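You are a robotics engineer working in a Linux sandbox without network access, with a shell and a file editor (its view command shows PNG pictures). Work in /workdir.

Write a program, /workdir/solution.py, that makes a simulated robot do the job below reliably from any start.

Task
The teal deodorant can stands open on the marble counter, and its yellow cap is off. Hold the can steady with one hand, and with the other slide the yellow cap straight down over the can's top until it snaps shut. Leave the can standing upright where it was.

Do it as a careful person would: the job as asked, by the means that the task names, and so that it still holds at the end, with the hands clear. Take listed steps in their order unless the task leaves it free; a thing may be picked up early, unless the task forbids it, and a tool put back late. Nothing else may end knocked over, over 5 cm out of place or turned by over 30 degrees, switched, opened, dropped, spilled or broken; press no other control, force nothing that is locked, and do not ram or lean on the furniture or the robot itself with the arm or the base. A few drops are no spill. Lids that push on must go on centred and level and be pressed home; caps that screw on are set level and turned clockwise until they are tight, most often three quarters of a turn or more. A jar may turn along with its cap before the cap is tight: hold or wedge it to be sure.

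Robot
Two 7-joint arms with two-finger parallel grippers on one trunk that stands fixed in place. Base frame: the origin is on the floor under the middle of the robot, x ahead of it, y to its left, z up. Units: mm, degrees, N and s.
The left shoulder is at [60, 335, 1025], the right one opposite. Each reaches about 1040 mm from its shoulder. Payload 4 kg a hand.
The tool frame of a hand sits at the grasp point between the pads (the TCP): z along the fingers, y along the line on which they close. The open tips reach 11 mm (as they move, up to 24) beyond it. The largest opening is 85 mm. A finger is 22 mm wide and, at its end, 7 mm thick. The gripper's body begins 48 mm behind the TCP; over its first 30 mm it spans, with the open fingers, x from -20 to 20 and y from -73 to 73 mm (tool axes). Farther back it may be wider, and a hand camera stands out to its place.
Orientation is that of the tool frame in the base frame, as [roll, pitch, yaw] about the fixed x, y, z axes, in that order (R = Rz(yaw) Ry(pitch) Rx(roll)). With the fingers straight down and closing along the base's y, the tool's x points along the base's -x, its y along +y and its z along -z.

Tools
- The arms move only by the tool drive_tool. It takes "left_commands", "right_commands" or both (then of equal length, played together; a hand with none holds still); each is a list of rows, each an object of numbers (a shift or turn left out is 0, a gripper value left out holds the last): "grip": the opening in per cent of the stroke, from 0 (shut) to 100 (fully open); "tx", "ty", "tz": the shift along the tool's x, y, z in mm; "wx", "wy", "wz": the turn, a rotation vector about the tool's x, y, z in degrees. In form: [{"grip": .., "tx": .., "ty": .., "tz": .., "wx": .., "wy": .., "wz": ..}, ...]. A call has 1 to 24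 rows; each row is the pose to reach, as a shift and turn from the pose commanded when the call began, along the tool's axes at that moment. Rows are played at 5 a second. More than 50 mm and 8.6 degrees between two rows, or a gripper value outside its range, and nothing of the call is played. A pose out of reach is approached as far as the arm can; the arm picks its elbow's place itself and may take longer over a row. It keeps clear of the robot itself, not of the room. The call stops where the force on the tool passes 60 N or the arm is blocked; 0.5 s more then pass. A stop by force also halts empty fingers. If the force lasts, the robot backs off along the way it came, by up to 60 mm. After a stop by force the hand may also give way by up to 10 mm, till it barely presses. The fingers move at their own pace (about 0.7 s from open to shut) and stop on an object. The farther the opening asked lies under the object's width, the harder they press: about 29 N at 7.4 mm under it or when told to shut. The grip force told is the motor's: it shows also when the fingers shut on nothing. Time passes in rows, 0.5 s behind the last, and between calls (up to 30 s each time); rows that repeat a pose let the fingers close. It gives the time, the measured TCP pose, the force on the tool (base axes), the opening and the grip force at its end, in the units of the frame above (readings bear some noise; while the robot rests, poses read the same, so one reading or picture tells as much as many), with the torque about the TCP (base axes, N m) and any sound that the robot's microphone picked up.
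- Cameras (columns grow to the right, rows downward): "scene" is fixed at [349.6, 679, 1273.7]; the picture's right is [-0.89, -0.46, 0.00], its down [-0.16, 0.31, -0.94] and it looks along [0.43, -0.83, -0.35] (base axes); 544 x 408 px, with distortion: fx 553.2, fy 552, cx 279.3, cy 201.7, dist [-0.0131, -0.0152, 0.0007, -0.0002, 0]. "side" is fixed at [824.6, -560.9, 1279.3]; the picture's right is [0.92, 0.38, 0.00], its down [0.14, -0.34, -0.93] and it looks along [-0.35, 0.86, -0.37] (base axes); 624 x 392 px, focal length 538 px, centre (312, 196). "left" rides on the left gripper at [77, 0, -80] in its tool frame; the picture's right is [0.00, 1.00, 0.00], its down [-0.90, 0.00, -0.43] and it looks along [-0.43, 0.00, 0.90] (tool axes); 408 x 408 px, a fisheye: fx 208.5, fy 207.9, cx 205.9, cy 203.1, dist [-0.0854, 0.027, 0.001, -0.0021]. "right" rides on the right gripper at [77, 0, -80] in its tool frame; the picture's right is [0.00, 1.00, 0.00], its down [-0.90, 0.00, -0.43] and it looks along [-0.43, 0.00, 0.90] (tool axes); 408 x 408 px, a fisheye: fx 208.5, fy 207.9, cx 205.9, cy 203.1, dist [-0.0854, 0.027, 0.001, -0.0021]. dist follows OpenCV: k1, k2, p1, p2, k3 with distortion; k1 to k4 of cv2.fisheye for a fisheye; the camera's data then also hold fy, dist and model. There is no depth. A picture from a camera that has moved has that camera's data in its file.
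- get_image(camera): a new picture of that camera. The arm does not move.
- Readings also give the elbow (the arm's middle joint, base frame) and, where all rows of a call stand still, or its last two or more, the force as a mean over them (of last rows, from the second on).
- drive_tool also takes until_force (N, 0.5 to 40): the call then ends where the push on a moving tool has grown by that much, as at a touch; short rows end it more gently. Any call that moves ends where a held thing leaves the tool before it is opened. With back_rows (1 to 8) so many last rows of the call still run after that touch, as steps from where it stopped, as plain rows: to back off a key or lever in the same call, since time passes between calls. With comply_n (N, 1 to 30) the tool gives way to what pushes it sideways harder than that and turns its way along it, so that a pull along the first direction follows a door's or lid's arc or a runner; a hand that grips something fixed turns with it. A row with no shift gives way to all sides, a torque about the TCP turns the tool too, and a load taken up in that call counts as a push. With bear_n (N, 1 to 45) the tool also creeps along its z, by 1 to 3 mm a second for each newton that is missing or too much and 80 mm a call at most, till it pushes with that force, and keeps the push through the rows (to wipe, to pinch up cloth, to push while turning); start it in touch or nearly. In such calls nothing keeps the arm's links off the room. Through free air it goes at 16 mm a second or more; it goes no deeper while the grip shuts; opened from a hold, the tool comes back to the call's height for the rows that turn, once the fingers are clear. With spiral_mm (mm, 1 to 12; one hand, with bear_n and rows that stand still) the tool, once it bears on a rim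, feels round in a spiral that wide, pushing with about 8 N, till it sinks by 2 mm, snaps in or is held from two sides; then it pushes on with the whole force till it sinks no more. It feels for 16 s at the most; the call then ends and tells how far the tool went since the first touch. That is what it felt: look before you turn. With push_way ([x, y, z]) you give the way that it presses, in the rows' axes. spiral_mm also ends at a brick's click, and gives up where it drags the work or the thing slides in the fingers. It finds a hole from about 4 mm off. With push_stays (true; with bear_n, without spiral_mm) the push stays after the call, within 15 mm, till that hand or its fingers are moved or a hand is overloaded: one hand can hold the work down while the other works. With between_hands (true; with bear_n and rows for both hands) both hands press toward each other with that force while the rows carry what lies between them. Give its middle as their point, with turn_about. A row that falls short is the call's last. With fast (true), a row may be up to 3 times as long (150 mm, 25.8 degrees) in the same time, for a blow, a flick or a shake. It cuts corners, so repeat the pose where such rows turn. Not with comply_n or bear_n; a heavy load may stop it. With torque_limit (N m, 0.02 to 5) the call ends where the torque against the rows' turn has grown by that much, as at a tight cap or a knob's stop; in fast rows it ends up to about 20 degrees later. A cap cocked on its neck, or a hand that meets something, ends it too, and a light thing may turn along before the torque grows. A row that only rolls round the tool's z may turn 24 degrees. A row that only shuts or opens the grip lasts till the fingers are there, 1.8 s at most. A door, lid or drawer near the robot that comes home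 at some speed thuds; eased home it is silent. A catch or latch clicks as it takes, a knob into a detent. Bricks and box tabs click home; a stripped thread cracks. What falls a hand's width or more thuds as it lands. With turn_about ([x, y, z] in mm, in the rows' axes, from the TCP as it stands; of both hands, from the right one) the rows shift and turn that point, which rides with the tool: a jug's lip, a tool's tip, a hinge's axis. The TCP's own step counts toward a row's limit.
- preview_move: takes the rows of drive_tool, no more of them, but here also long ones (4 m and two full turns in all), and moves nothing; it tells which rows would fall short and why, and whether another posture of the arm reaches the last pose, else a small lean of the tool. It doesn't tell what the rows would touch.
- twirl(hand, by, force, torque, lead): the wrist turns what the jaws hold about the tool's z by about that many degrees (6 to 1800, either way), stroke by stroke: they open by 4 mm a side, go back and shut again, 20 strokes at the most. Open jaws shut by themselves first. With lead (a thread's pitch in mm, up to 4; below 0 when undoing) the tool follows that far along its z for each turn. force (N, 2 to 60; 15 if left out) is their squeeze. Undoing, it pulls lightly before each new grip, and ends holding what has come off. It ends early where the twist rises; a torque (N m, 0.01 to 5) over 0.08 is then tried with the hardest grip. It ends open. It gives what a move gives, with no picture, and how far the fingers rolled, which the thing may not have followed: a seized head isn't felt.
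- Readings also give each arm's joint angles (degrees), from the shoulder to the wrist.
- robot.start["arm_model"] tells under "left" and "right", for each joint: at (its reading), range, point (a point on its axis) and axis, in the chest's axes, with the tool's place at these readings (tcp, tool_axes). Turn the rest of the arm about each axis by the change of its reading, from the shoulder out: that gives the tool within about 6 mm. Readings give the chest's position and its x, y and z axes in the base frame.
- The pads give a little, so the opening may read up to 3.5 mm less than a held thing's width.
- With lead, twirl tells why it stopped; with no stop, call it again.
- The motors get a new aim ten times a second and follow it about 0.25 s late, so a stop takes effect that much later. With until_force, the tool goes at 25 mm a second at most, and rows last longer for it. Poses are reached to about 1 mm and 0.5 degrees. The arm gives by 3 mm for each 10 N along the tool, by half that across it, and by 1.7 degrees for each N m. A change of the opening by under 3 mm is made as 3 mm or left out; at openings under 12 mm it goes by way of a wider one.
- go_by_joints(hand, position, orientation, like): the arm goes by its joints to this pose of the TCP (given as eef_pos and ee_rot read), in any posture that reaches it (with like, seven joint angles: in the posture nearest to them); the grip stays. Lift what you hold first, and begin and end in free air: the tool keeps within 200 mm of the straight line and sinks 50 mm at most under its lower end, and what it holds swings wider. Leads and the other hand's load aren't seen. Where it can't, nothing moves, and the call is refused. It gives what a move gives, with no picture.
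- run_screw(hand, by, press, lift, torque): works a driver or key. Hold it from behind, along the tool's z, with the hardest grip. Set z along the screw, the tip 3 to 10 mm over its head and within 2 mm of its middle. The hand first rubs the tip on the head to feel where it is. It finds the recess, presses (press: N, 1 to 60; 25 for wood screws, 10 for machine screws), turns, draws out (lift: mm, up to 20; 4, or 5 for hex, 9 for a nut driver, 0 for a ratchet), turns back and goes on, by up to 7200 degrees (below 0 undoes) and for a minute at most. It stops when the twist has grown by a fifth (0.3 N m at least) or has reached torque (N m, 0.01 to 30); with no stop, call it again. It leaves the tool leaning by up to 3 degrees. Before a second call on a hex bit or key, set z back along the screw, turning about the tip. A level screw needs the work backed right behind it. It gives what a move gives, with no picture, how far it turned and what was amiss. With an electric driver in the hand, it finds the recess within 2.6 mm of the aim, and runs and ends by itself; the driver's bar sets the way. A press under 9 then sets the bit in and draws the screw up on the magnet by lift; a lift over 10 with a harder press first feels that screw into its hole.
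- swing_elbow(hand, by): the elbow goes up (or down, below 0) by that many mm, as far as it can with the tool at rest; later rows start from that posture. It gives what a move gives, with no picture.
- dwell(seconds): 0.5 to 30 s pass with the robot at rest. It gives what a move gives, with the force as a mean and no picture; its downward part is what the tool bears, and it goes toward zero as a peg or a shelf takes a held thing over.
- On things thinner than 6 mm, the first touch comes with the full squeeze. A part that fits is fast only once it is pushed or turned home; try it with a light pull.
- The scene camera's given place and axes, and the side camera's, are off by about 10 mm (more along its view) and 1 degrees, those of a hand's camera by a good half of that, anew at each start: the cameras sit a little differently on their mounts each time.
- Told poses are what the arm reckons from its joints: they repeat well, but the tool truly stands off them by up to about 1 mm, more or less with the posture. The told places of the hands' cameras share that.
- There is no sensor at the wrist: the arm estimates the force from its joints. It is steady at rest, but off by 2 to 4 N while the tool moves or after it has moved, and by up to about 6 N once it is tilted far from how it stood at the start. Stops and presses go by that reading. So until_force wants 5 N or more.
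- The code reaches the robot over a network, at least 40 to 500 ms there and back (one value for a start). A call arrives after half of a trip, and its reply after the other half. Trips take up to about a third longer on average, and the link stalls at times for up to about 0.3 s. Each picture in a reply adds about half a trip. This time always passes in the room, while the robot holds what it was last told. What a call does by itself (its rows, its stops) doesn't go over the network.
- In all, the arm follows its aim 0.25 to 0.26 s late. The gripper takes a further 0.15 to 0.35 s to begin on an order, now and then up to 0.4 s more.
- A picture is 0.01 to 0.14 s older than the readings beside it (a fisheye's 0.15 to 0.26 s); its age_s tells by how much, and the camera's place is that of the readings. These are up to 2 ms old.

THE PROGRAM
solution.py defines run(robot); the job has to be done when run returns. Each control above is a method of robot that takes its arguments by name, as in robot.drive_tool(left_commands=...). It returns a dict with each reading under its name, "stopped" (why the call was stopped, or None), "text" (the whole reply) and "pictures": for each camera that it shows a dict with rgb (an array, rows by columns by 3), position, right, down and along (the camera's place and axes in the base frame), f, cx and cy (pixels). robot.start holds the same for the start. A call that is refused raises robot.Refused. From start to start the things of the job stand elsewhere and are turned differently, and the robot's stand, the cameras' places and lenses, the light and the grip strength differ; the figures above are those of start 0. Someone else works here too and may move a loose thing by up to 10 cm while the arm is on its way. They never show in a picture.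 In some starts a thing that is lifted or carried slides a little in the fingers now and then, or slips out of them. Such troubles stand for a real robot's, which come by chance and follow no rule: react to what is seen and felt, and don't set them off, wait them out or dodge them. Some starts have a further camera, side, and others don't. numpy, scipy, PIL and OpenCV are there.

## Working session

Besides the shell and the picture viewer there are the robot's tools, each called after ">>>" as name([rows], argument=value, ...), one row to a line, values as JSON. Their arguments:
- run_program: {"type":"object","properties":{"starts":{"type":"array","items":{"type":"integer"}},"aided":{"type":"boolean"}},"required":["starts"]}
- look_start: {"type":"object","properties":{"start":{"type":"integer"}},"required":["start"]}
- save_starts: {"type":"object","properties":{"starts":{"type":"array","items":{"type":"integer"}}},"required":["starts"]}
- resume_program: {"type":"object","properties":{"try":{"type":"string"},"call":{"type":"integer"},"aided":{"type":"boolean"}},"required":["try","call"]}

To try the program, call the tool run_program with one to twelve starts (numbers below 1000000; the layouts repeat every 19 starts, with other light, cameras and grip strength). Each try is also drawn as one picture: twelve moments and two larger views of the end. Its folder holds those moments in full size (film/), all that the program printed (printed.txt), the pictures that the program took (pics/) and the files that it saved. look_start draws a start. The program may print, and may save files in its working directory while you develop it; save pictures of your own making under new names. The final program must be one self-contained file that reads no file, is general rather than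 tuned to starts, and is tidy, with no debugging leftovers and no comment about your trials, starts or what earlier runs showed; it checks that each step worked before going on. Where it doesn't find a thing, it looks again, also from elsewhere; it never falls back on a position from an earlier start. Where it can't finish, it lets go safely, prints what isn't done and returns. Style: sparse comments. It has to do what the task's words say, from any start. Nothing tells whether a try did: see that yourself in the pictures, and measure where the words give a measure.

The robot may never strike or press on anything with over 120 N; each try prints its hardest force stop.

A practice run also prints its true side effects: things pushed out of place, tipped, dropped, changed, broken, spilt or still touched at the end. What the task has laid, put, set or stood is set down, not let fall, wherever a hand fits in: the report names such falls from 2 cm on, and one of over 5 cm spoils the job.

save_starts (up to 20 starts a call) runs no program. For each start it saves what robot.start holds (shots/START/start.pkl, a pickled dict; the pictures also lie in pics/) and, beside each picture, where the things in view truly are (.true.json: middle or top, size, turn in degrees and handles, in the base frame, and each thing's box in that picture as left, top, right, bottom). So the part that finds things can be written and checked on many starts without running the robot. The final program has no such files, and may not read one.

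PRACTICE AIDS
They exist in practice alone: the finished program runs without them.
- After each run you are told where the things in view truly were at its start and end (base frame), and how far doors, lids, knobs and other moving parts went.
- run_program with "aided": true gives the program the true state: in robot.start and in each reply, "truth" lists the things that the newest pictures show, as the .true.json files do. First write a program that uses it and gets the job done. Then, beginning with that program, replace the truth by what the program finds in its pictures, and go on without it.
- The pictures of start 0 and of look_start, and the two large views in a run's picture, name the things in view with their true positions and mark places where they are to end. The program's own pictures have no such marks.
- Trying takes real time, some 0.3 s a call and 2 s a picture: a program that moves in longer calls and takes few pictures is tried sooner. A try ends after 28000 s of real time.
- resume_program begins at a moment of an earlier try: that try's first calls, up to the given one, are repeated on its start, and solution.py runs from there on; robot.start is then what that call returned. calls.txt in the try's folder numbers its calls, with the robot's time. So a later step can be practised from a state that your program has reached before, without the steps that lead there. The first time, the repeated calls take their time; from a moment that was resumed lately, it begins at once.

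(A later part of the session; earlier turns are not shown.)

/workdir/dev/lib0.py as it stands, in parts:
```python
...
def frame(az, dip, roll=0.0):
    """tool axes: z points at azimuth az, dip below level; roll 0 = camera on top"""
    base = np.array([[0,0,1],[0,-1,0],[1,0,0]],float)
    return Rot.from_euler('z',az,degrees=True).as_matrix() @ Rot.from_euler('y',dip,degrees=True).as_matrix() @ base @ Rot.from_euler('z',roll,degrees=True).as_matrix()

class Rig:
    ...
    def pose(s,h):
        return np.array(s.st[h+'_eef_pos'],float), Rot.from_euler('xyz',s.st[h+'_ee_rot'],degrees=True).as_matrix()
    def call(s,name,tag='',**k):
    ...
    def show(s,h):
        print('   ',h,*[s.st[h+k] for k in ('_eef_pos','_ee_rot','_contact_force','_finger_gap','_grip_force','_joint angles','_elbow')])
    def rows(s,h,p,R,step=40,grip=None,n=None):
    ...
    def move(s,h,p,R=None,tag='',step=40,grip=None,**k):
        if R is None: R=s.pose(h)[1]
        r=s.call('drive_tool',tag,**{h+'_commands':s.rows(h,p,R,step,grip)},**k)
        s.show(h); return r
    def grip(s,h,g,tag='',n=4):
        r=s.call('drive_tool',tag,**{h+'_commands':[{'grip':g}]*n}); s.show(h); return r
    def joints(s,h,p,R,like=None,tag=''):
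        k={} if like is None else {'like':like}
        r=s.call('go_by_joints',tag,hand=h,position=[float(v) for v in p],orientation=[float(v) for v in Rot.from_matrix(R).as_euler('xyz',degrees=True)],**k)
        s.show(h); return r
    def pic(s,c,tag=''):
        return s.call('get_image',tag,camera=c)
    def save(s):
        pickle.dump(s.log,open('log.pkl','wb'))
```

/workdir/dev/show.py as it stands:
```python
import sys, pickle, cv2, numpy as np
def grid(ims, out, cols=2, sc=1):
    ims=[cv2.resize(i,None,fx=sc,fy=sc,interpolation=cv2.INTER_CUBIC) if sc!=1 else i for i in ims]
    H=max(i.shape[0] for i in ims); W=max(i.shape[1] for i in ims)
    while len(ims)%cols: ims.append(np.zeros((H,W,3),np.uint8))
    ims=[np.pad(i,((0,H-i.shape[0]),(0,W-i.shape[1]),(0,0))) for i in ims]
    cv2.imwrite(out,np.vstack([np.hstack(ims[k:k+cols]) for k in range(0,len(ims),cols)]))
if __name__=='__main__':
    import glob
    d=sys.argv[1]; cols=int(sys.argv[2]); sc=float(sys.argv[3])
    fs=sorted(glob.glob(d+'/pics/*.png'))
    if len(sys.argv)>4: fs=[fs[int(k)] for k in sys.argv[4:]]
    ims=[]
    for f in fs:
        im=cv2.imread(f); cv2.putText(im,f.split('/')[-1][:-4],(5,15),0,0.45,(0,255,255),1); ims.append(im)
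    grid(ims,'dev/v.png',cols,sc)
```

View /workdir/dev/v.png

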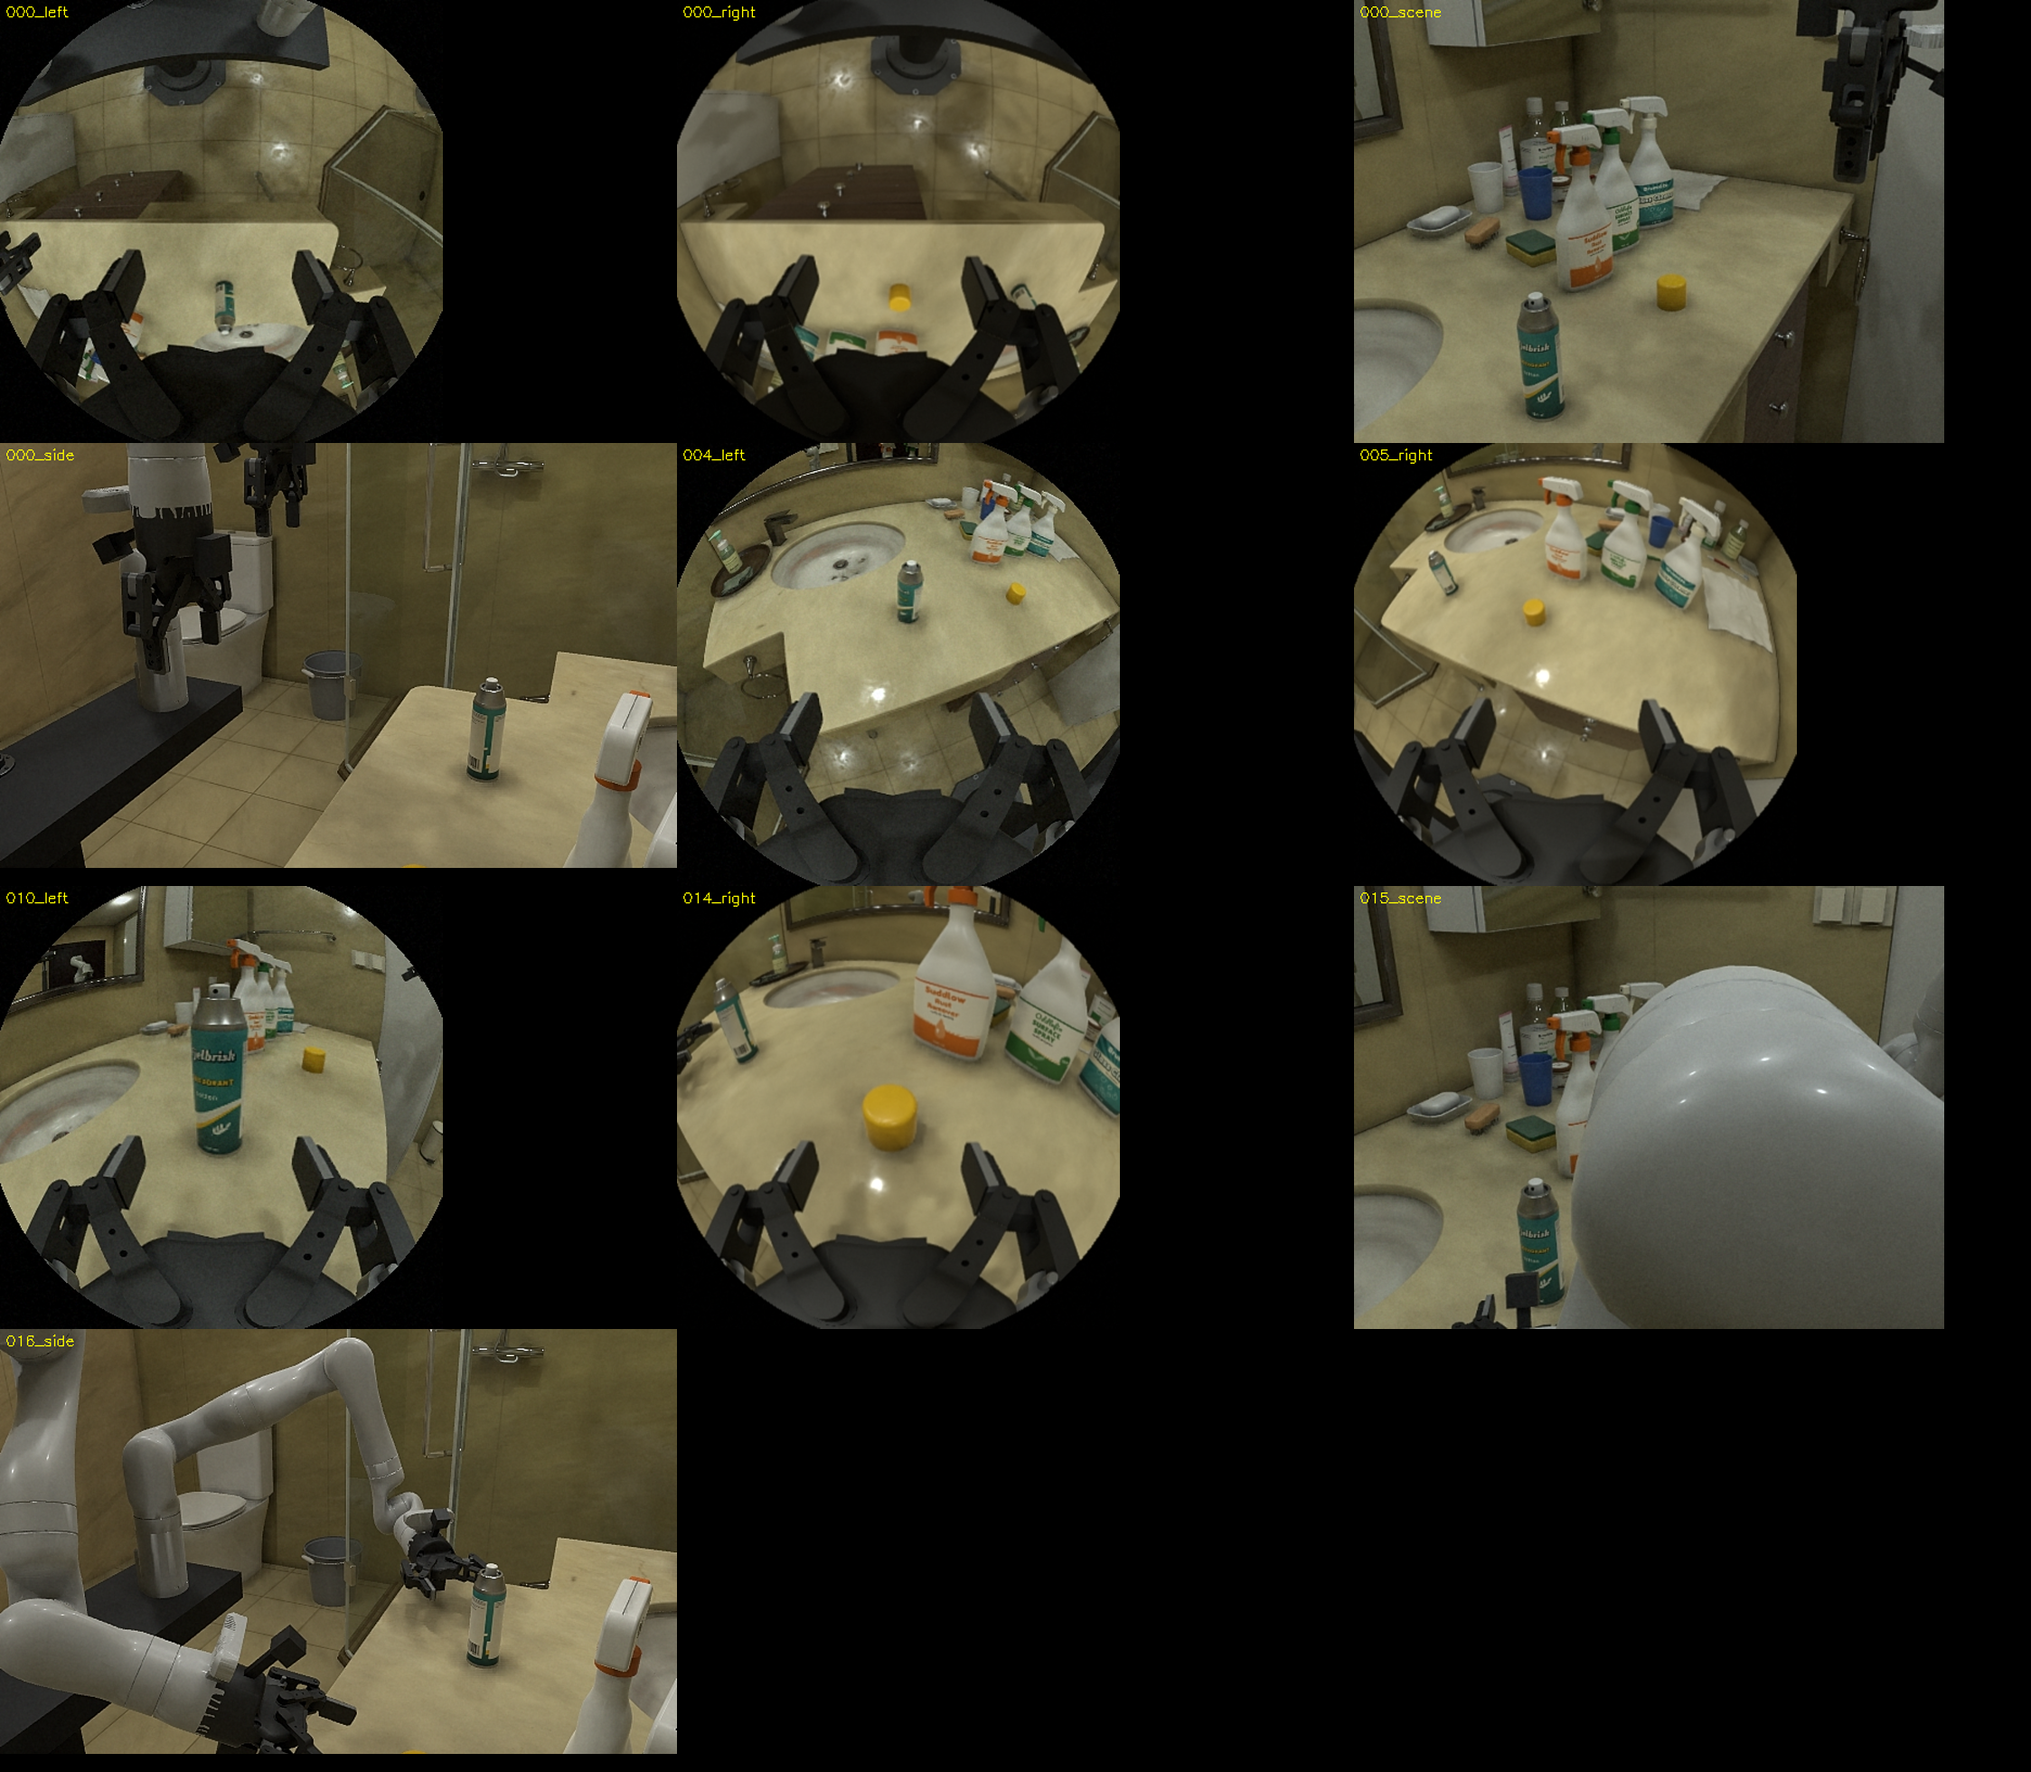

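```bash
cd /workdir; cat > dev/e2.py <<'E'
def tr(r):
    for t in r.get('truth',[]) if isinstance(r.get('truth'),list) else r.get('truth',{}).get('things',[]):
        if t['name'] in('lid','deodorant can'): print('      T',t['name'],t['centre'],t.get('tilt'),t.get('foot_top_z'))
def extra(r):
    for l in r['text'].split('\n'):
        if not l.startswith(('clock','left_','right_','chest')): print('      #',l)
def run(robot):
    g=Rig(robot)
    try:
        g.joints('left',[480,330,1080],frame(-20,40),tag='L survey')
        g.joints('right',[480,-250,1080],frame(20,40),tag='R survey')
        can=np.array([733,214,800.]); cap=np.array([710,-80,800.])
        RL=frame(-55,5); RR=frame(25,30)
        g.move('left',can+[0,0,160]-RL[:,2]*150,RL)
        g.move('left',can+[0,0,58]-RL[:,2]*90,RL)
        tr(g.pic('left','pre'))
        g.move('left',can+[0,0,58]-RL[:,2]*45,RL)
        tr(g.pic('left','pre2'))
        g.move('left',can+[0,0,58],RL)
        tr(g.pic('left','at'))
        extra(g.grip('left',40))
        tr(g.pic('left','held'))
        g.move('right',cap+[0,0,130]-RR[:,2]*100,RR)
        g.move('right',cap+[0,0,26]-RR[:,2]*70,RR)
        tr(g.pic('right','pre'))
        g.move('right',cap+[0,0,26],RR)
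        tr(g.pic('right','at'))
        extra(g.grip('right',40))
        tr(g.pic('right','held'))
        g.move('right',cap+[0,0,200],RR)
        tr(g.pic('right','lifted'))
        R2=frame(40,30)
        g.move('right',can+[0,0,200]-frame(40,0)[:,2]*60,R2)
        tr(g.pic('right','near'));g.pic('left','near')
        g.move('right',can+[0,0,190],R2)
        tr(g.pic('right','over'));g.pic('left','over');g.pic('side')
        g.move('right',can+[0,0,170],R2)
        tr(g.pic('left','170'))
        for z in (160,155,150,147,144,141,138,135,132):
            r=g.move('right',can+[0,0,z],R2,tag=str(z),step=3); extra(r); g.show('left')
            if z in (150,144,138,132): tr(g.pic('left',str(z)))
            if r['right_contact_force'][2]>35: break
        extra(g.grip('right',80))
        tr(g.pic('left','open'))
        g.move('right',g.pose('right')[0]-R2[:,2]*80,R2)
        extra(g.grip('left',100))
        g.move('left',g.pose('left')[0]-RL[:,2]*90,RL)
        tr(g.pic('left','end'));g.pic('right','end')
    finally:
        g.save()
E
cat dev/lib0.py dev/e2.py > solution.py
```

```text
(no output)
```

>>> run_program(starts=[0], aided=true)

```text
start 0: the program ran to its end; ended at 74 s after 49 calls; force stops 0; side effects: none; picture: runs/003_start0/film.png
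truly, at the start (base frame, mm): deodorant can middle [733.0, 214.0, 877.0], turned -165.0 degrees; lid middle [710.0, -80.0, 821.0], turned -90.0 degrees; rust remover trigger middle [883.0, -49.0, 1025.0], turned to -0.0 degrees (shut 0.0, open 20.0)
truly, at the end (base frame, mm): deodorant can middle [733.0, 214.0, 877.0], turned -166.0 degrees; lid middle [733.0, 214.0, 944.0], turned -76.0 degrees; rust remover trigger middle [883.0, -49.0, 1025.0], turned to -0.0 degrees (shut 0.0, open 20.0); rust remover middle [875.0, -85.0, 935.0], turned -102.0 degrees; left towel ring middle [754.0, 644.0, 657.0], turned to 0.0 degrees (shut 0.0, open 90.0); surface cleaner trigger middle [911.0, -185.0, 1025.0], turned to -0.0 degrees (shut 0.0, open 20.0); surface cleaner middle [900.0, -220.0, 935.0], turned -108.0 degrees
truly, parts that move: rust remover trigger turns from 0 (shut) to 20 (open) degrees: -0 at the start, -0 to -0 on the way, -0 at the end; surface cleaner trigger turns from 0 (shut) to 20 (open) degrees: -0 at the start, -0 to -0 on the way, -0 at the end; glass cleaner trigger turns from 0 (shut) to 20 (open) degrees: -0 at the start, -0 to -0 on the way, -0 at the end; left towel ring turns from 0 (shut) to 90 (open) degrees: 0 at the start, 0 to 0 on the way, 0 at the end; top drawer unit drawer slides from 0 (shut) to 333 (open) mm: 0 at the start, 0 to 0 on the way, 0 at the end; second drawer unit drawer slides from 0 (shut) to 333 (open) mm: 0 at the start, 0 to 0 on the way, 0 at the end
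get_image 138 1.3s clock None stopped None ['left']
      T deodorant can [734.0, 214.0, 877.0] 0 [800.0, 954.0]
      T lid [734.0, 214.0, 944.0] 0 [923.0, 966.0]
39 drive_tool 135 3.5s clock 60.5 stopped None []
    right [733.0, 216.7, 937.9] [-179.9, -60.1, 39.9] [-2.4, 1.1, 24.4] 47.5 28.7 [44.0, 54.3, 11.0, 70.9, -128.3, 8.4, 122.0] [310.1, -95.8, 1269.9]
      # right joints allow a turn about the tool's z of: [350.0, -170.0]
    left [733.1, 215.2, 859.2] [177.0, -84.8, -51.8] [-2.3, 1.6, 1.0] 47.5 28.7 [-20.0, 69.3, -7.3, 88.2, -102.4, 72.3, 159.3] [427.9, 469.0, 1174.0]
40 drive_tool 132 2.1s clock 62.1 stopped None []
    right [732.4, 214.5, 928.0] [-179.6, -59.9, 39.8] [0.2, 1.6, 22.4] 47.5 28.8 [44.7, 55.0, 12.8, 71.6, -129.5, 10.2, 122.1] [308.9, -91.0, 1265.1]
      # right joints allow a turn about the tool's z of: [350.0, -170.0]
    left [732.5, 213.1, 859.1] [-179.7, -84.8, -55.3] [-4.1, 0.3, 2.1] 47.5 28.5 [-19.8, 69.3, -7.3, 88.2, -102.4, 72.3, 159.6] [428.1, 468.1, 1174.1]
41 get_image 132 1.7s clock None stopped None ['left']
      T deodorant can [733.0, 213.0, 877.0] 0 [800.0, 954.0]
      T lid [733.0, 213.0, 944.0] 0 [923.0, 966.0]
42 drive_tool  4.1s clock 66.2 stopped None []
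    right [732.8, 215.1, 927.2] [-179.9, -59.8, 40.2] [0.6, -0.1, -1.9] 68.4 0.1 [45.0, 55.1, 13.3, 71.5, -128.8, 10.3, 121.2] [309.2, -90.0, 1264.9]
      # right joints allow a turn about the tool's z of: [350.0, -170.0]
43 get_image open 0.9s clock None stopped None ['left']
      T deodorant can [734.0, 214.0, 877.0] 0 [800.0, 954.0]
      T lid [734.0, 214.0, 944.0] 0 [923.0, 966.0]
44 drive_tool  1.6s clock 68.4 stopped None []
    right [679.7, 164.4, 942.5] [179.3, -58.1, 40.0] [-0.3, -1.8, -2.2] 68.4 0.0 [52.4, 46.9, 24.2, 88.2, -134.9, 17.5, 123.7] [252.9, -88.9, 1309.9]
45 drive_tool  1.7s clock 70.7 stopped None []
    left [733.0, 214.4, 859.5] [177.6, -84.9, -52.3] [-4.3, -0.4, 1.2] 85.1 0.1 [-19.9, 69.3, -7.3, 88.3, -102.5, 72.4, 159.5] [428.0, 468.8, 1174.0]
      # left joints allow a turn about the tool's z of: [20.0, -330.0]
46 drive_tool  0.8s clock 72.3 stopped None []
    left [681.3, 288.3, 866.6] [177.6, -85.2, -52.6] [-2.1, -0.6, 0.7] 85.1 0.1 [-28.1, 67.3, -4.1, 93.6, -95.2, 79.1, 161.0] [398.9, 517.9, 1188.0]
47 get_image end 0.8s clock None stopped None ['left']
      T deodorant can [733.0, 214.0, 877.0] 0 [800.0, 954.0]
      T lid [733.0, 214.0, 944.0] 0 [923.0, 966.0]
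48 get_image end 0.7s clock None stopped None ['right']
```

```bash
cd /workdir; grep -v "joints allow" runs/003_start0/printed.txt | sed -n '5,95p' | cut -c1-110; python3 dev/show.py runs/003_start0 5 0.9 4 5 6 7 8 9 10 12 13 14 15 16 17 18 19 20 21 22 23 24
```

```text
2 drive_tool  3.4s clock 11.7 stopped None []
    left [646.9, 336.9, 973.2] [-177.4, -84.7, -58.1] [-3.6, 0.7, 0.4] 85.1 0.0 [-32.9, 53.1, -0.7, 98.2, -89.
3 drive_tool  1.8s clock 13.5 stopped None []
    left [681.8, 287.4, 865.5] [-178.9, -85.1, -56.0] [-4.2, -0.6, 1.3] 85.1 0.1 [-27.7, 67.2, -3.7, 93.7, -95
4 get_image pre 1.2s clock None stopped None ['left']
      T deodorant can [733.0, 214.0, 877.0] 0 [800.0, 954.0]
      T lid [710.0, -80.0, 821.0] 0 [800.0, 843.0]
5 drive_tool  2.1s clock 15.5 stopped None []
    left [707.5, 250.7, 861.3] [-179.8, -84.9, -55.1] [-5.0, 0.2, 1.5] 85.1 0.0 [-23.8, 68.2, -5.6, 91.4, -99.
6 get_image pre2 1.3s clock None stopped None ['left']
      T deodorant can [733.0, 214.0, 877.0] 0 [800.0, 954.0]
      T lid [710.0, -80.0, 821.0] 0 [800.0, 843.0]
7 drive_tool  1.9s clock 17.8 stopped None []
    left [733.3, 214.2, 858.7] [-179.8, -84.9, -55.0] [-4.5, 0.6, 1.9] 85.1 0.0 [-19.9, 69.4, -7.3, 88.2, -102
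8 get_image at 1.2s clock None stopped None ['left']
      T deodorant can [733.0, 214.0, 877.0] 0 [800.0, 954.0]
      T lid [710.0, -80.0, 821.0] 0 [800.0, 843.0]
9 drive_tool  3.3s clock 20.8 stopped None []
    left [733.1, 214.4, 859.2] [177.3, -84.9, -52.1] [-5.0, 0.3, 2.1] 47.5 28.4 [-19.9, 69.3, -7.3, 88.3, -102
10 get_image held 1.8s clock None stopped None ['left']
      T deodorant can [733.0, 214.0, 877.0] 0 [800.0, 954.0]
      T lid [710.0, -80.0, 821.0] 0 [800.0, 843.0]
11 drive_tool  6.2s clock 24.7 stopped None []
    right [630.9, -115.8, 979.5] [-179.7, -59.7, 24.7] [-0.8, -0.7, -1.6] 85.1 0.1 [37.9, 27.0, 27.8, 124.1, -
12 drive_tool  3.0s clock 26.6 stopped None []
    right [655.0, -105.8, 860.4] [179.6, -60.1, 25.4] [-1.5, -1.6, -1.5] 85.1 0.1 [41.7, 49.7, 34.4, 122.8, -1
13 get_image pre 1.9s clock None stopped None ['right']
      T deodorant can [733.0, 214.0, 877.0] 0 [800.0, 954.0]
      T lid [710.0, -80.0, 821.0] 0 [800.0, 843.0]
14 drive_tool  2.6s clock 28.7 stopped None []
    right [710.3, -79.1, 825.9] [-179.5, -60.1, 24.5] [-0.2, 0.1, -2.2] 85.1 0.0 [40.0, 56.8, 31.9, 110.6, -15
15 get_image at 1.5s clock None stopped None ['right']
      T deodorant can [733.0, 214.0, 877.0] 0 [800.0, 954.0]
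      T lid [710.0, -80.0, 821.0] 0 [800.0, 843.0]
16 drive_tool  4.6s clock 31.9 stopped None []
    right [710.0, -79.3, 826.3] [-179.5, -60.1, 24.5] [-0.2, -0.6, -3.4] 45.5 28.9 [40.0, 56.7, 31.9, 110.7, -
17 get_image held 1.9s clock None stopped None ['right']
      T deodorant can [733.0, 214.0, 877.0] 0 [800.0, 954.0]
      T lid [711.0, -81.0, 821.0] 0 [800.0, 843.0]
18 drive_tool  4.6s clock 34.9 stopped None []
    right [710.5, -80.8, 1000.8] [-179.5, -60.1, 24.5] [-0.4, 0.4, -3.0] 45.5 28.8 [38.2, 32.8, 28.8, 107.2, -
19 get_image lifted 1.7s clock None stopped None ['right']
      T deodorant can [733.0, 214.0, 877.0] 0 [800.0, 954.0]
      T lid [711.0, -82.0, 995.0] 0 [973.0, 1017.0]
20 drive_tool  5.3s clock 38.0 stopped None []
    right [686.7, 176.3, 997.9] [179.1, -59.7, 40.8] [-0.3, -1.8, -1.7] 45.5 28.8 [45.0, 42.3, 11.3, 83.7, -13
21 get_image near 2.0s clock None stopped None ['right']
      T deodorant can [734.0, 214.0, 877.0] 0 [800.0, 954.0]
      T lid [688.0, 175.0, 992.0] 1 [971.0, 1014.0]
22 get_image near 1.8s clock None stopped None ['left']
23 drive_tool  2.9s clock 40.8 stopped None []
    right [732.5, 213.7, 989.7] [-179.7, -59.9, 39.8] [-0.6, -1.8, -1.3] 45.5 28.7 [35.0, 50.2, -6.9, 68.8, -1
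24 get_image over 1.5s clock None stopped None ['right']
      T deodorant can [733.0, 214.0, 877.0] 0 [800.0, 954.0]
      T lid [734.0, 213.0, 984.0] 0 [963.0, 1006.0]
25 get_image over 1.7s clock None stopped None ['left']
26 get_image  1.6s clock None stopped None ['side']
27 drive_tool  2.9s clock 44.2 stopped None []
    right [732.9, 213.7, 970.2] [-179.8, -60.0, 39.9] [-1.9, -0.6, -1.2] 47.2 29.0 [38.7, 51.3, 0.7, 70.0, -12
28 get_image 170 1.7s clock None stopped None ['left']
      T deodorant can [734.0, 214.0, 877.0] 0 [800.0, 954.0]
      T lid [734.0, 213.0, 965.0] 0 [944.0, 987.0]
29 drive_tool 160 3.2s clock 46.7 stopped None []
    right [733.2, 214.2, 959.2] [-179.8, -59.9, 39.9] [-1.3, -0.6, -0.8] 47.5 28.8 [40.6, 52.1, 4.5, 70.4, -12
    left [733.1, 214.5, 859.2] [177.8, -84.9, -52.5] [-4.4, 0.2, 1.9] 47.5 28.4 [-19.9, 69.3, -7.3, 88.3, -102
30 drive_tool 155 2.3s clock 48.1 stopped None []
    right [733.2, 213.6, 955.6] [180.0, -60.4, 40.1] [0.7, -0.5, -1.4] 47.5 28.3 [42.7, 52.5, 8.8, 71.2, -125.
    left [733.1, 214.5, 859.2] [177.8, -84.9, -52.5] [-4.4, 0.1, 2.0] 47.5 29.2 [-19.9, 69.3, -7.3, 88.3, -102
31 drive_tool 150 2.3s clock 49.6 stopped None []
    right [732.9, 215.0, 950.5] [-179.8, -60.0, 39.9] [-0.6, -0.5, 0.1] 47.5 28.5 [42.4, 52.9, 8.0, 70.8, -125
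    left [733.2, 214.5, 859.2] [177.5, -84.9, -52.2] [-3.7, -0.1, 1.9] 47.5 28.7 [-19.9, 69.3, -7.3, 88.3, -10
32 get_image 150 1.7s clock None stopped None ['left']
      T deodorant can [734.0, 214.0, 877.0] 0 [800.0, 954.0]
      T lid [734.0, 214.0, 945.0] 0 [924.0, 967.0]
33 drive_tool 147 2.2s clock 51.6 stopped None []
    right [732.2, 214.3, 950.2] [179.6, -60.2, 40.0] [-0.1, 1.1, 3.0] 47.5 28.5 [43.9, 53.0, 10.4, 71.2, -126.
    left [733.1, 214.4, 859.2] [178.5, -84.9, -53.3] [-4.0, -0.3, 2.1] 47.5 29.2 [-19.9, 69.3, -7.3, 88.3, -10
34 drive_tool 144 2.3s clock 53.2 stopped None []
    right [732.8, 214.8, 950.1] [179.9, -60.2, 40.4] [-2.3, -1.7, 7.6] 47.5 28.8 [42.8, 53.0, 9.1, 71.0, -125.
    left [733.1, 214.4, 859.2] [178.0, -84.9, -52.7] [-3.9, -0.4, 1.8] 47.5 28.8 [-19.9, 69.3, -7.3, 88.3, -10
35 get_image 144 1.5s clock None stopped None ['left']
      T deodorant can [734.0, 214.0, 877.0] 0 [800.0, 954.0]
      T lid [734.0, 214.0, 945.0] 0 [923.0, 967.0]
36 drive_tool 141 3.2s clock 55.7 stopped None []
    right [732.9, 214.9, 949.1] [-179.6, -60.5, 39.7] [-1.1, 0.9, 14.3] 47.5 29.5 [43.1, 53.1, 9.5, 71.3, -128
      # heard: snap
    left [733.3, 214.4, 859.2] [178.2, -84.8, -53.0] [-2.2, -0.3, 1.6] 47.5 28.7 [-19.9, 69.4, -7.3, 88.1, -10
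37 drive_tool 138 3.5s clock 57.7 stopped None []
    right [733.4, 215.3, 948.7] [-179.9, -60.9, 40.0] [-4.3, -1.8, 22.9] 47.5 28.5 [44.2, 53.4, 11.6, 71.5, -1
    left [733.5, 214.5, 859.2] [176.1, -84.9, -50.8] [-0.8, 0.3, 1.1] 47.5 28.7 [-19.9, 69.4, -7.3, 88.1, -102
38 get_image 138 1.3s clock None stopped None ['left']
```

View /workdir/dev/v.png

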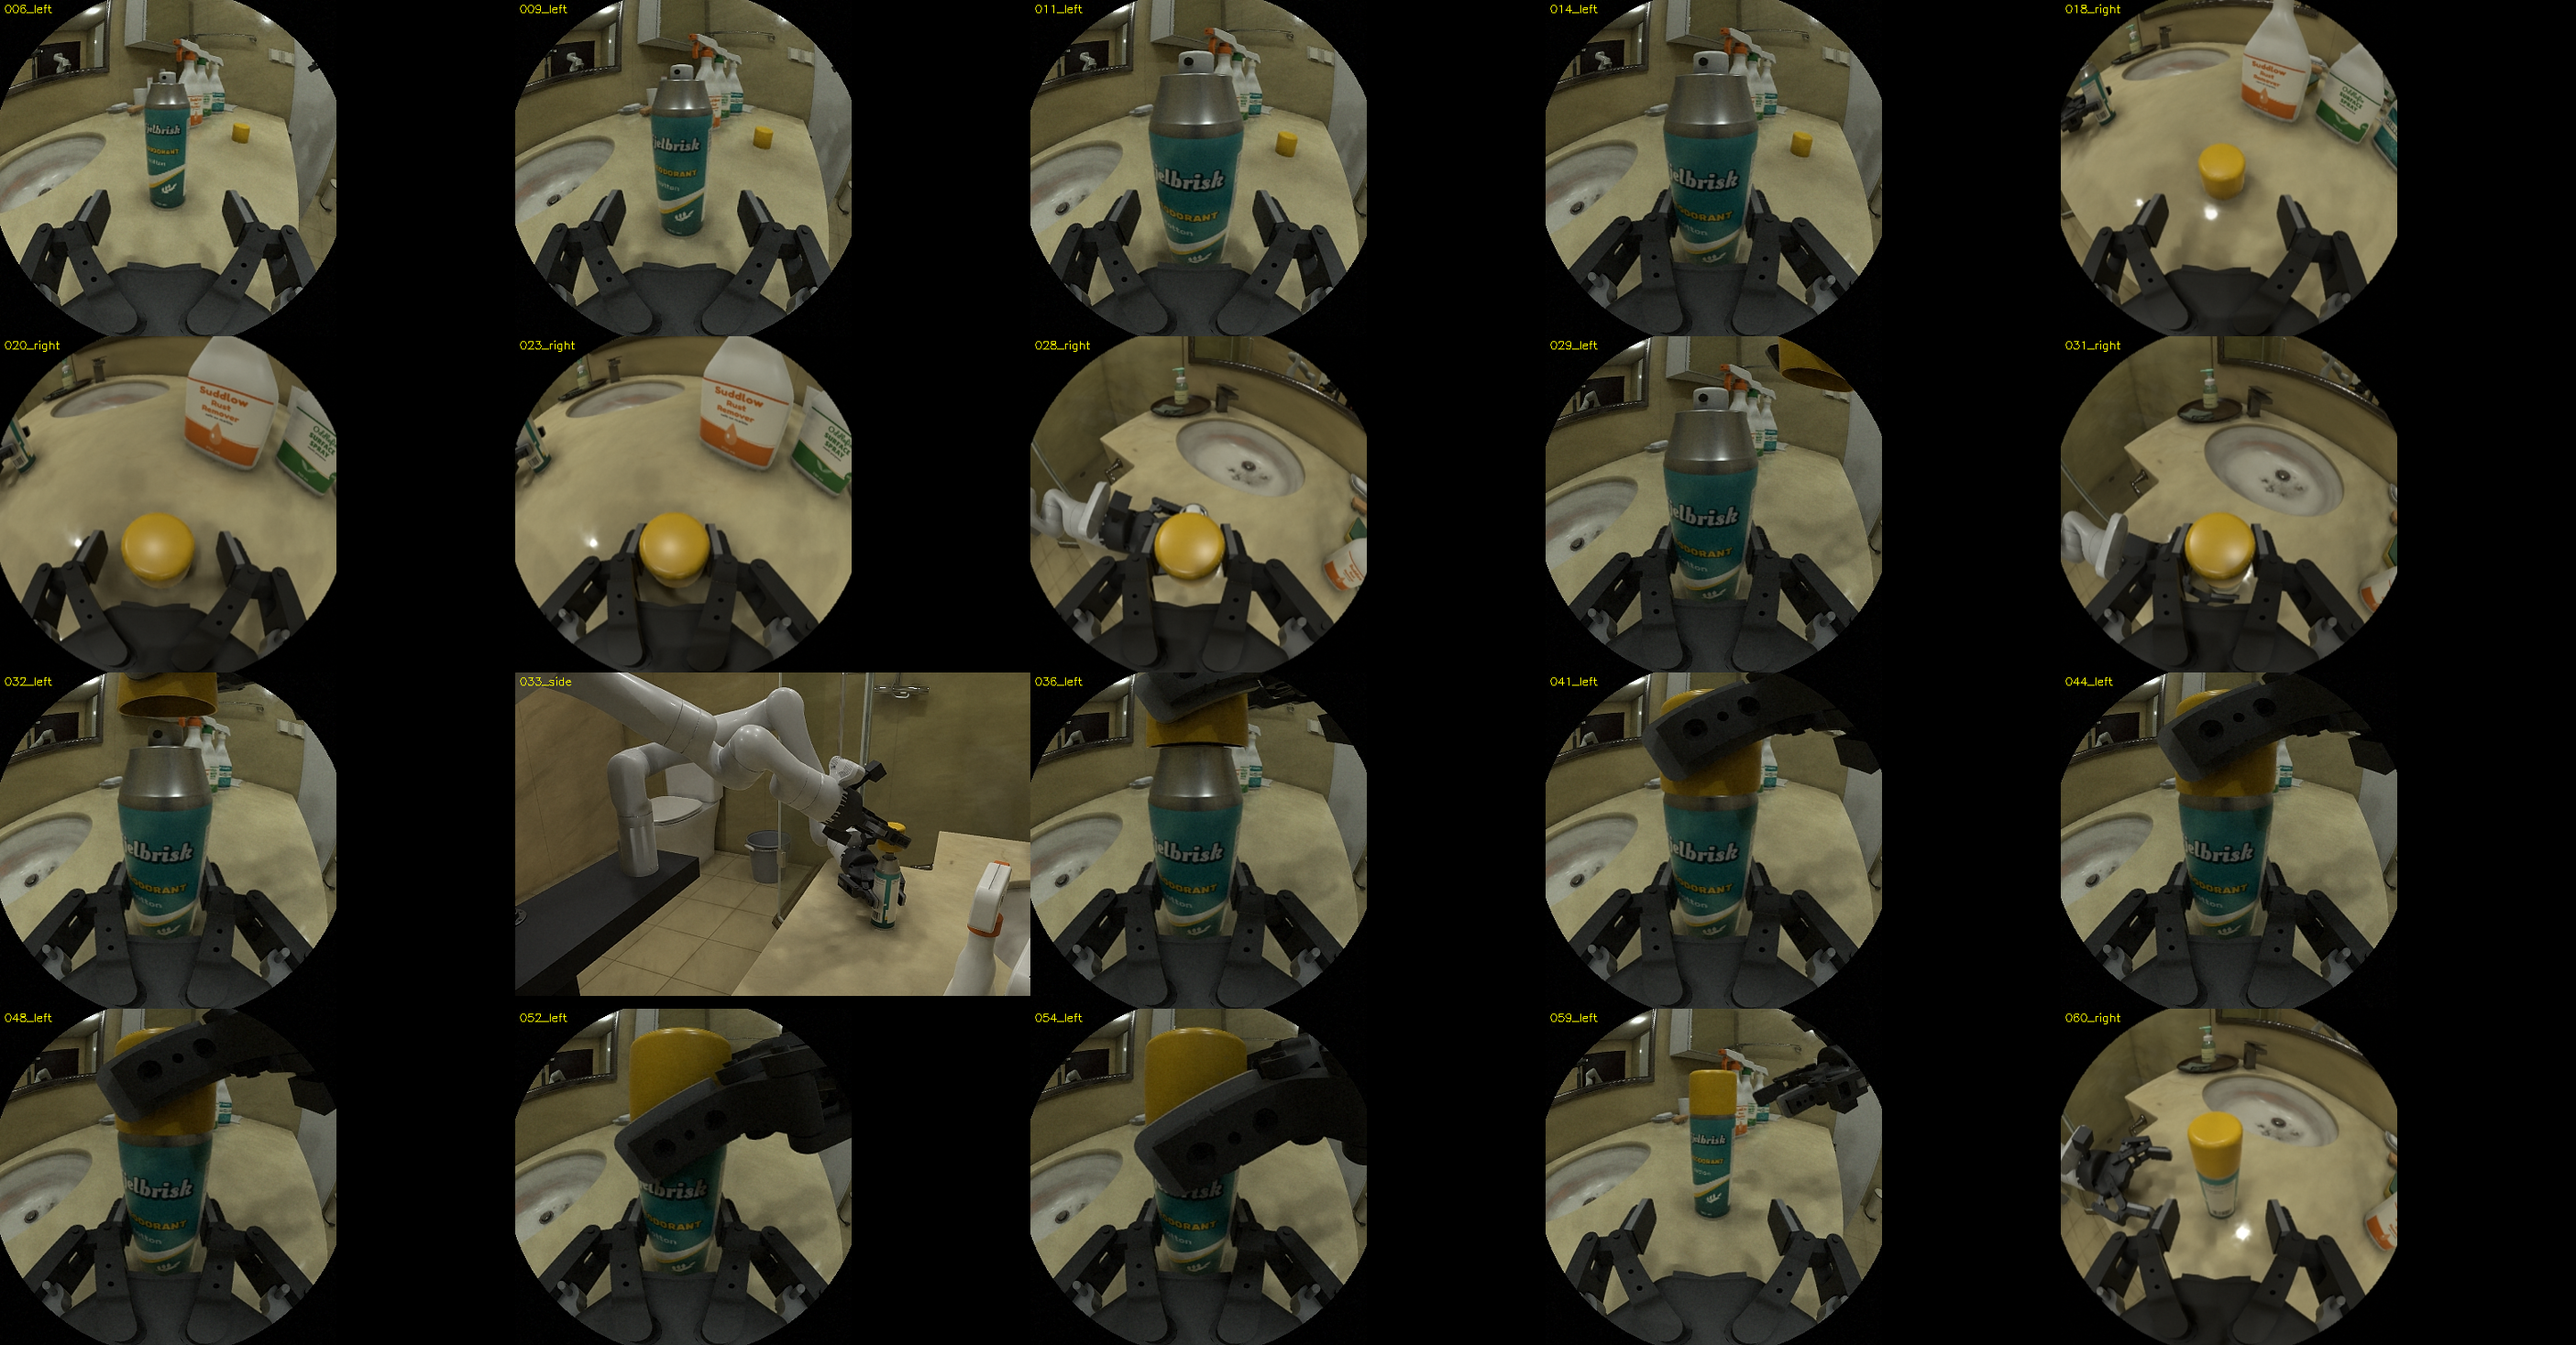

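```bash
cd /workdir; cat > dev/kin.py <<'E'
import pickle, numpy as np
from scipy.spatial.transform import Rotation as Rot
from scipy.optimize import least_squares
exec(open('/workdir/dev/lib0.py').read())
S=pickle.load(open('/workdir/shots/0/start.pkl','rb'))
def fk(h,q):
    m=S['arm_model'][h]; R=np.eye(3); t=np.zeros(3); pts=[]
    for a,p,d in zip(m['axis'],m['point'],np.radians(np.array(q)-m['at'])):
        a=np.array(a)/np.linalg.norm(a); Q=Rot.from_rotvec(a*d).as_matrix(); p=np.array(p)
        pts.append(R@p+t+S['chest position'])
        t=t+R@(p-Q@p); R=R@Q
    return R@m['tcp']+t+S['chest position'], R@np.array(m['tool_axes']).T, pts
def ik(h,p,R,q0):
    def f(q):
        P,Q,_=fk(h,q); return np.r_[P-p,Rot.from_matrix(Q@R.T).as_rotvec()*300,(q[2])*0.05]
    r=least_squares(f,q0); return r.x.round(1), round(r.cost,2)
if __name__=='__main__':
    for h,sg in(('left',1),('right',-1)):
        for p,az,dip in (([480,300,1080],-20,20),([500,280,1060],-15,25),([520,280,1060],-15,25),([520,300,1080],-20,25)):
            q,c=ik(h,np.array(p)*[1,sg,1],frame(az*sg,dip),[0,0,0,120,0,-30,0]); print(h,p,az,dip,q,c,fk(h,q)[2][3].round())
E
python3 dev/kin.py
```

```text
left [480, 300, 1080] -20 20 [-25.7  -2.1  -0.  147.6  62.7 -49.2 -32.4] 0.0 [  44.  328. 1445.]
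left [500, 280, 1060] -15 25 [ -8.   -1.9   0.  145.9  39.7 -33.6 -24.5] 0.0 [  45.  333. 1445.]
left [520, 280, 1060] -15 25 [ -7.1   0.8  -0.  143.2  38.4 -33.4 -23.7] 0.0 [  65.  336. 1445.]
left [520, 300, 1080] -20 25 [-18.8  -0.3  -0.  138.5  66.7 -38.2 -42.5] 0.0 [  56.  334. 1445.]
right [480, 300, 1080] -20 20 [-25.8  -2.1  -0.  147.6  62.8 -49.2 -32.4] 0.0 [  44. -328. 1445.]
right [500, 280, 1060] -15 25 [ -8.1  -1.9   0.  145.9  39.8 -33.7 -24.6] 0.0 [  45. -333. 1445.]
right [520, 280, 1060] -15 25 [ -7.2   0.8   0.  143.2  38.5 -33.4 -23.8] 0.0 [  65. -336. 1445.]
right [520, 300, 1080] -20 25 [-18.9  -0.3   0.  138.5  66.8 -38.2 -42.5] 0.0 [  56. -334. 1445.]
```

```bash
cd /workdir; cat > dev/e3.py <<'E'
def run(robot):
    g=Rig(robot)
    try:
        g.joints('left',[540,250,1100],frame(-15,30),like=[-5,5,0,130,40,-20,-25],tag='L survey')
        g.joints('right',[540,-250,1100],frame(15,30),like=[-5,5,0,130,-40,-20,25],tag='R survey')
        g.pic('left'); g.pic('right')
        for dip in (0,5,10,15,20,25,30):
            R=frame(50,dip)
            g.move('right',[770,-190,890-dip*0.5],R,grip=60)
            r=g.move('right',[770,-190,805],R,tag='probe %d'%dip,step=4,until_force=6)
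            print('PROBE',dip,r['right_eef_pos'],r['right_ee_rot'],r['right_contact_force'],r['right_ft_torque'],r['stopped'])
            if dip in (0,20): g.pic('left'); g.pic('scene')
        g.move('right',[700,-190,1000],frame(50,20))
        for p,az,dip in (([900,300,990],37,20),([843,264,990],37,25),([843,264,990],37,45),([560,250,1100],37,25)):
            r=g.call('preview_move',right_commands=g.rows('right',p,frame(az,dip),n=1)); print({k:v for k,v in r.items() if k not in('truth',)})
    finally:
        g.save()
E
cat dev/lib0.py dev/e3.py > solution.py
```

```text
(no output)
```

>>> run_program(starts=[0], aided=true)

```text
start 0: the program ran to its end; ended at 71 s after 27 calls; force stops 0; side effects: none; picture: runs/004_start0/film.png
truly, at the start (base frame, mm): deodorant can middle [733.0, 214.0, 877.0], turned -165.0 degrees; lid middle [710.0, -80.0, 821.0], turned -90.0 degrees; rust remover trigger middle [883.0, -49.0, 1025.0], turned to -0.0 degrees (shut 0.0, open 20.0)
truly, at the end (base frame, mm): deodorant can middle [733.0, 214.0, 877.0], turned -165.0 degrees; lid middle [710.0, -80.0, 821.0], turned -90.0 degrees; surface cleaner trigger middle [911.0, -185.0, 1025.0], turned to -0.0 degrees (shut 0.0, open 20.0); surface cleaner middle [900.0, -220.0, 935.0], turned -108.0 degrees; rust remover middle [875.0, -85.0, 935.0], turned -102.0 degrees; rust remover trigger middle [883.0, -49.0, 1025.0], turned to -0.0 degrees (shut 0.0, open 20.0); glass cleaner trigger middle [919.0, -329.0, 1025.0], turned to -0.0 degrees (shut 0.0, open 20.0); glass cleaner middle [900.0, -360.0, 935.0], turned -122.0 degrees; top drawer unit drawer middle [732.0, -263.0, 657.0], slid to 0.0 (shut 0.0, open 333.0); sponge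 middle [1020.0, -130.0, 816.0]; toothbrush middle [1040.0, -320.0, 808.0], turned -82.0 degrees
truly, parts that move: rust remover trigger turns from 0 (shut) to 20 (open) degrees: -0 at the start, -0 to -0 on the way, -0 at the end; surface cleaner trigger turns from 0 (shut) to 20 (open) degrees: -0 at the start, -0 to -0 on the way, -0 at the end; glass cleaner trigger turns from 0 (shut) to 20 (open) degrees: -0 at the start, -0 to -0 on the way, -0 at the end; top drawer unit drawer slides from 0 (shut) to 333 (open) mm: 0 at the start, 0 to 0 on the way, 0 at the end; second drawer unit drawer slides from 0 (shut) to 333 (open) mm: 0 at the start, 0 to 0 on the way, 0 at the end
the tool changed by as much as was asked; the commanded pose now lies on the row's line, as far along as the tool got []
    right [770.3, -189.3, 819.3] [-179.9, -60.1, 50.0] [-0.8, -1.0, 0.0] 51.1 0.0 [149.8, -67.2, 142.1, 86.6, 107.6, -22.0, -42.1] [402.1, -510.2, 1191.0]
PROBE 30 [770.3, -189.3, 819.3] [-179.9, -60.1, 50.0] [-0.8, -1.0, 0.0] [0.21, 0.04, 0.06] stopped in row 17 (right hand): the force on the tool changed by as much as was asked; the commanded pose now lies on the row's line, as far along as the tool got
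22 drive_tool  1.6s clock 68.3 stopped None []
    right [699.8, -191.3, 1000.5] [179.9, -69.4, 50.3] [-0.1, -1.4, -1.8] 51.1 0.0 [135.9, -49.7, 129.5, 103.3, 100.1, -25.4, -40.9] [298.9, -540.2, 1301.0]
23 preview_move  0.5s clock None stopped None []
{'stopped': None, 'text': 'right hand would fall short: row 1 (row 1: joint 1 at its end (1 is at the shoulder); short by 190.0 mm and 5.0 degrees; no clear posture reaches the last pose from here)', 'right hand would fall short': 'row 1 (row 1: joint 1 at its end (1 is at the shoulder); short by 190.0 mm and 5.0 degrees; no clear posture reaches the last pose from here)', 'pictures': {}}
24 preview_move  0.6s clock None stopped None []
{'stopped': None, 'text': 'right hand would fall short: row 1 (row 1: joint 1 at its end (1 is at the shoulder); short by 144.0 mm and 4.0 degrees; another posture of the arm reaches the last pose)', 'right hand would fall short': 'row 1 (row 1: joint 1 at its end (1 is at the shoulder); short by 144.0 mm and 4.0 degrees; another posture of the arm reaches the last pose)', 'pictures': {}}
25 preview_move  0.6s clock None stopped None []
{'stopped': None, 'text': 'right hand would fall short: row 1 (row 1: joint 1 at its end (1 is at the shoulder); short by 176.0 mm and 10.0 degrees; no clear posture reaches the last pose from here)', 'right hand would fall short': 'row 1 (row 1: joint 1 at its end (1 is at the shoulder); short by 176.0 mm and 10.0 degrees; no clear posture reaches the last pose from here)', 'pictures': {}}
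26 preview_move  0.5s clock None stopped None []
{'stopped': None, 'text': 'right hand would fall short: row 1 (row 1: joint 1 at its end (1 is at the shoulder); short by 113.0 mm and 4.0 degrees; another posture of the arm reaches the last pose)', 'right hand would fall short': 'row 1 (row 1: joint 1 at its end (1 is at the shoulder); short by 113.0 mm and 4.0 degrees; another posture of the arm reaches the last pose)', 'pictures': {}}
```

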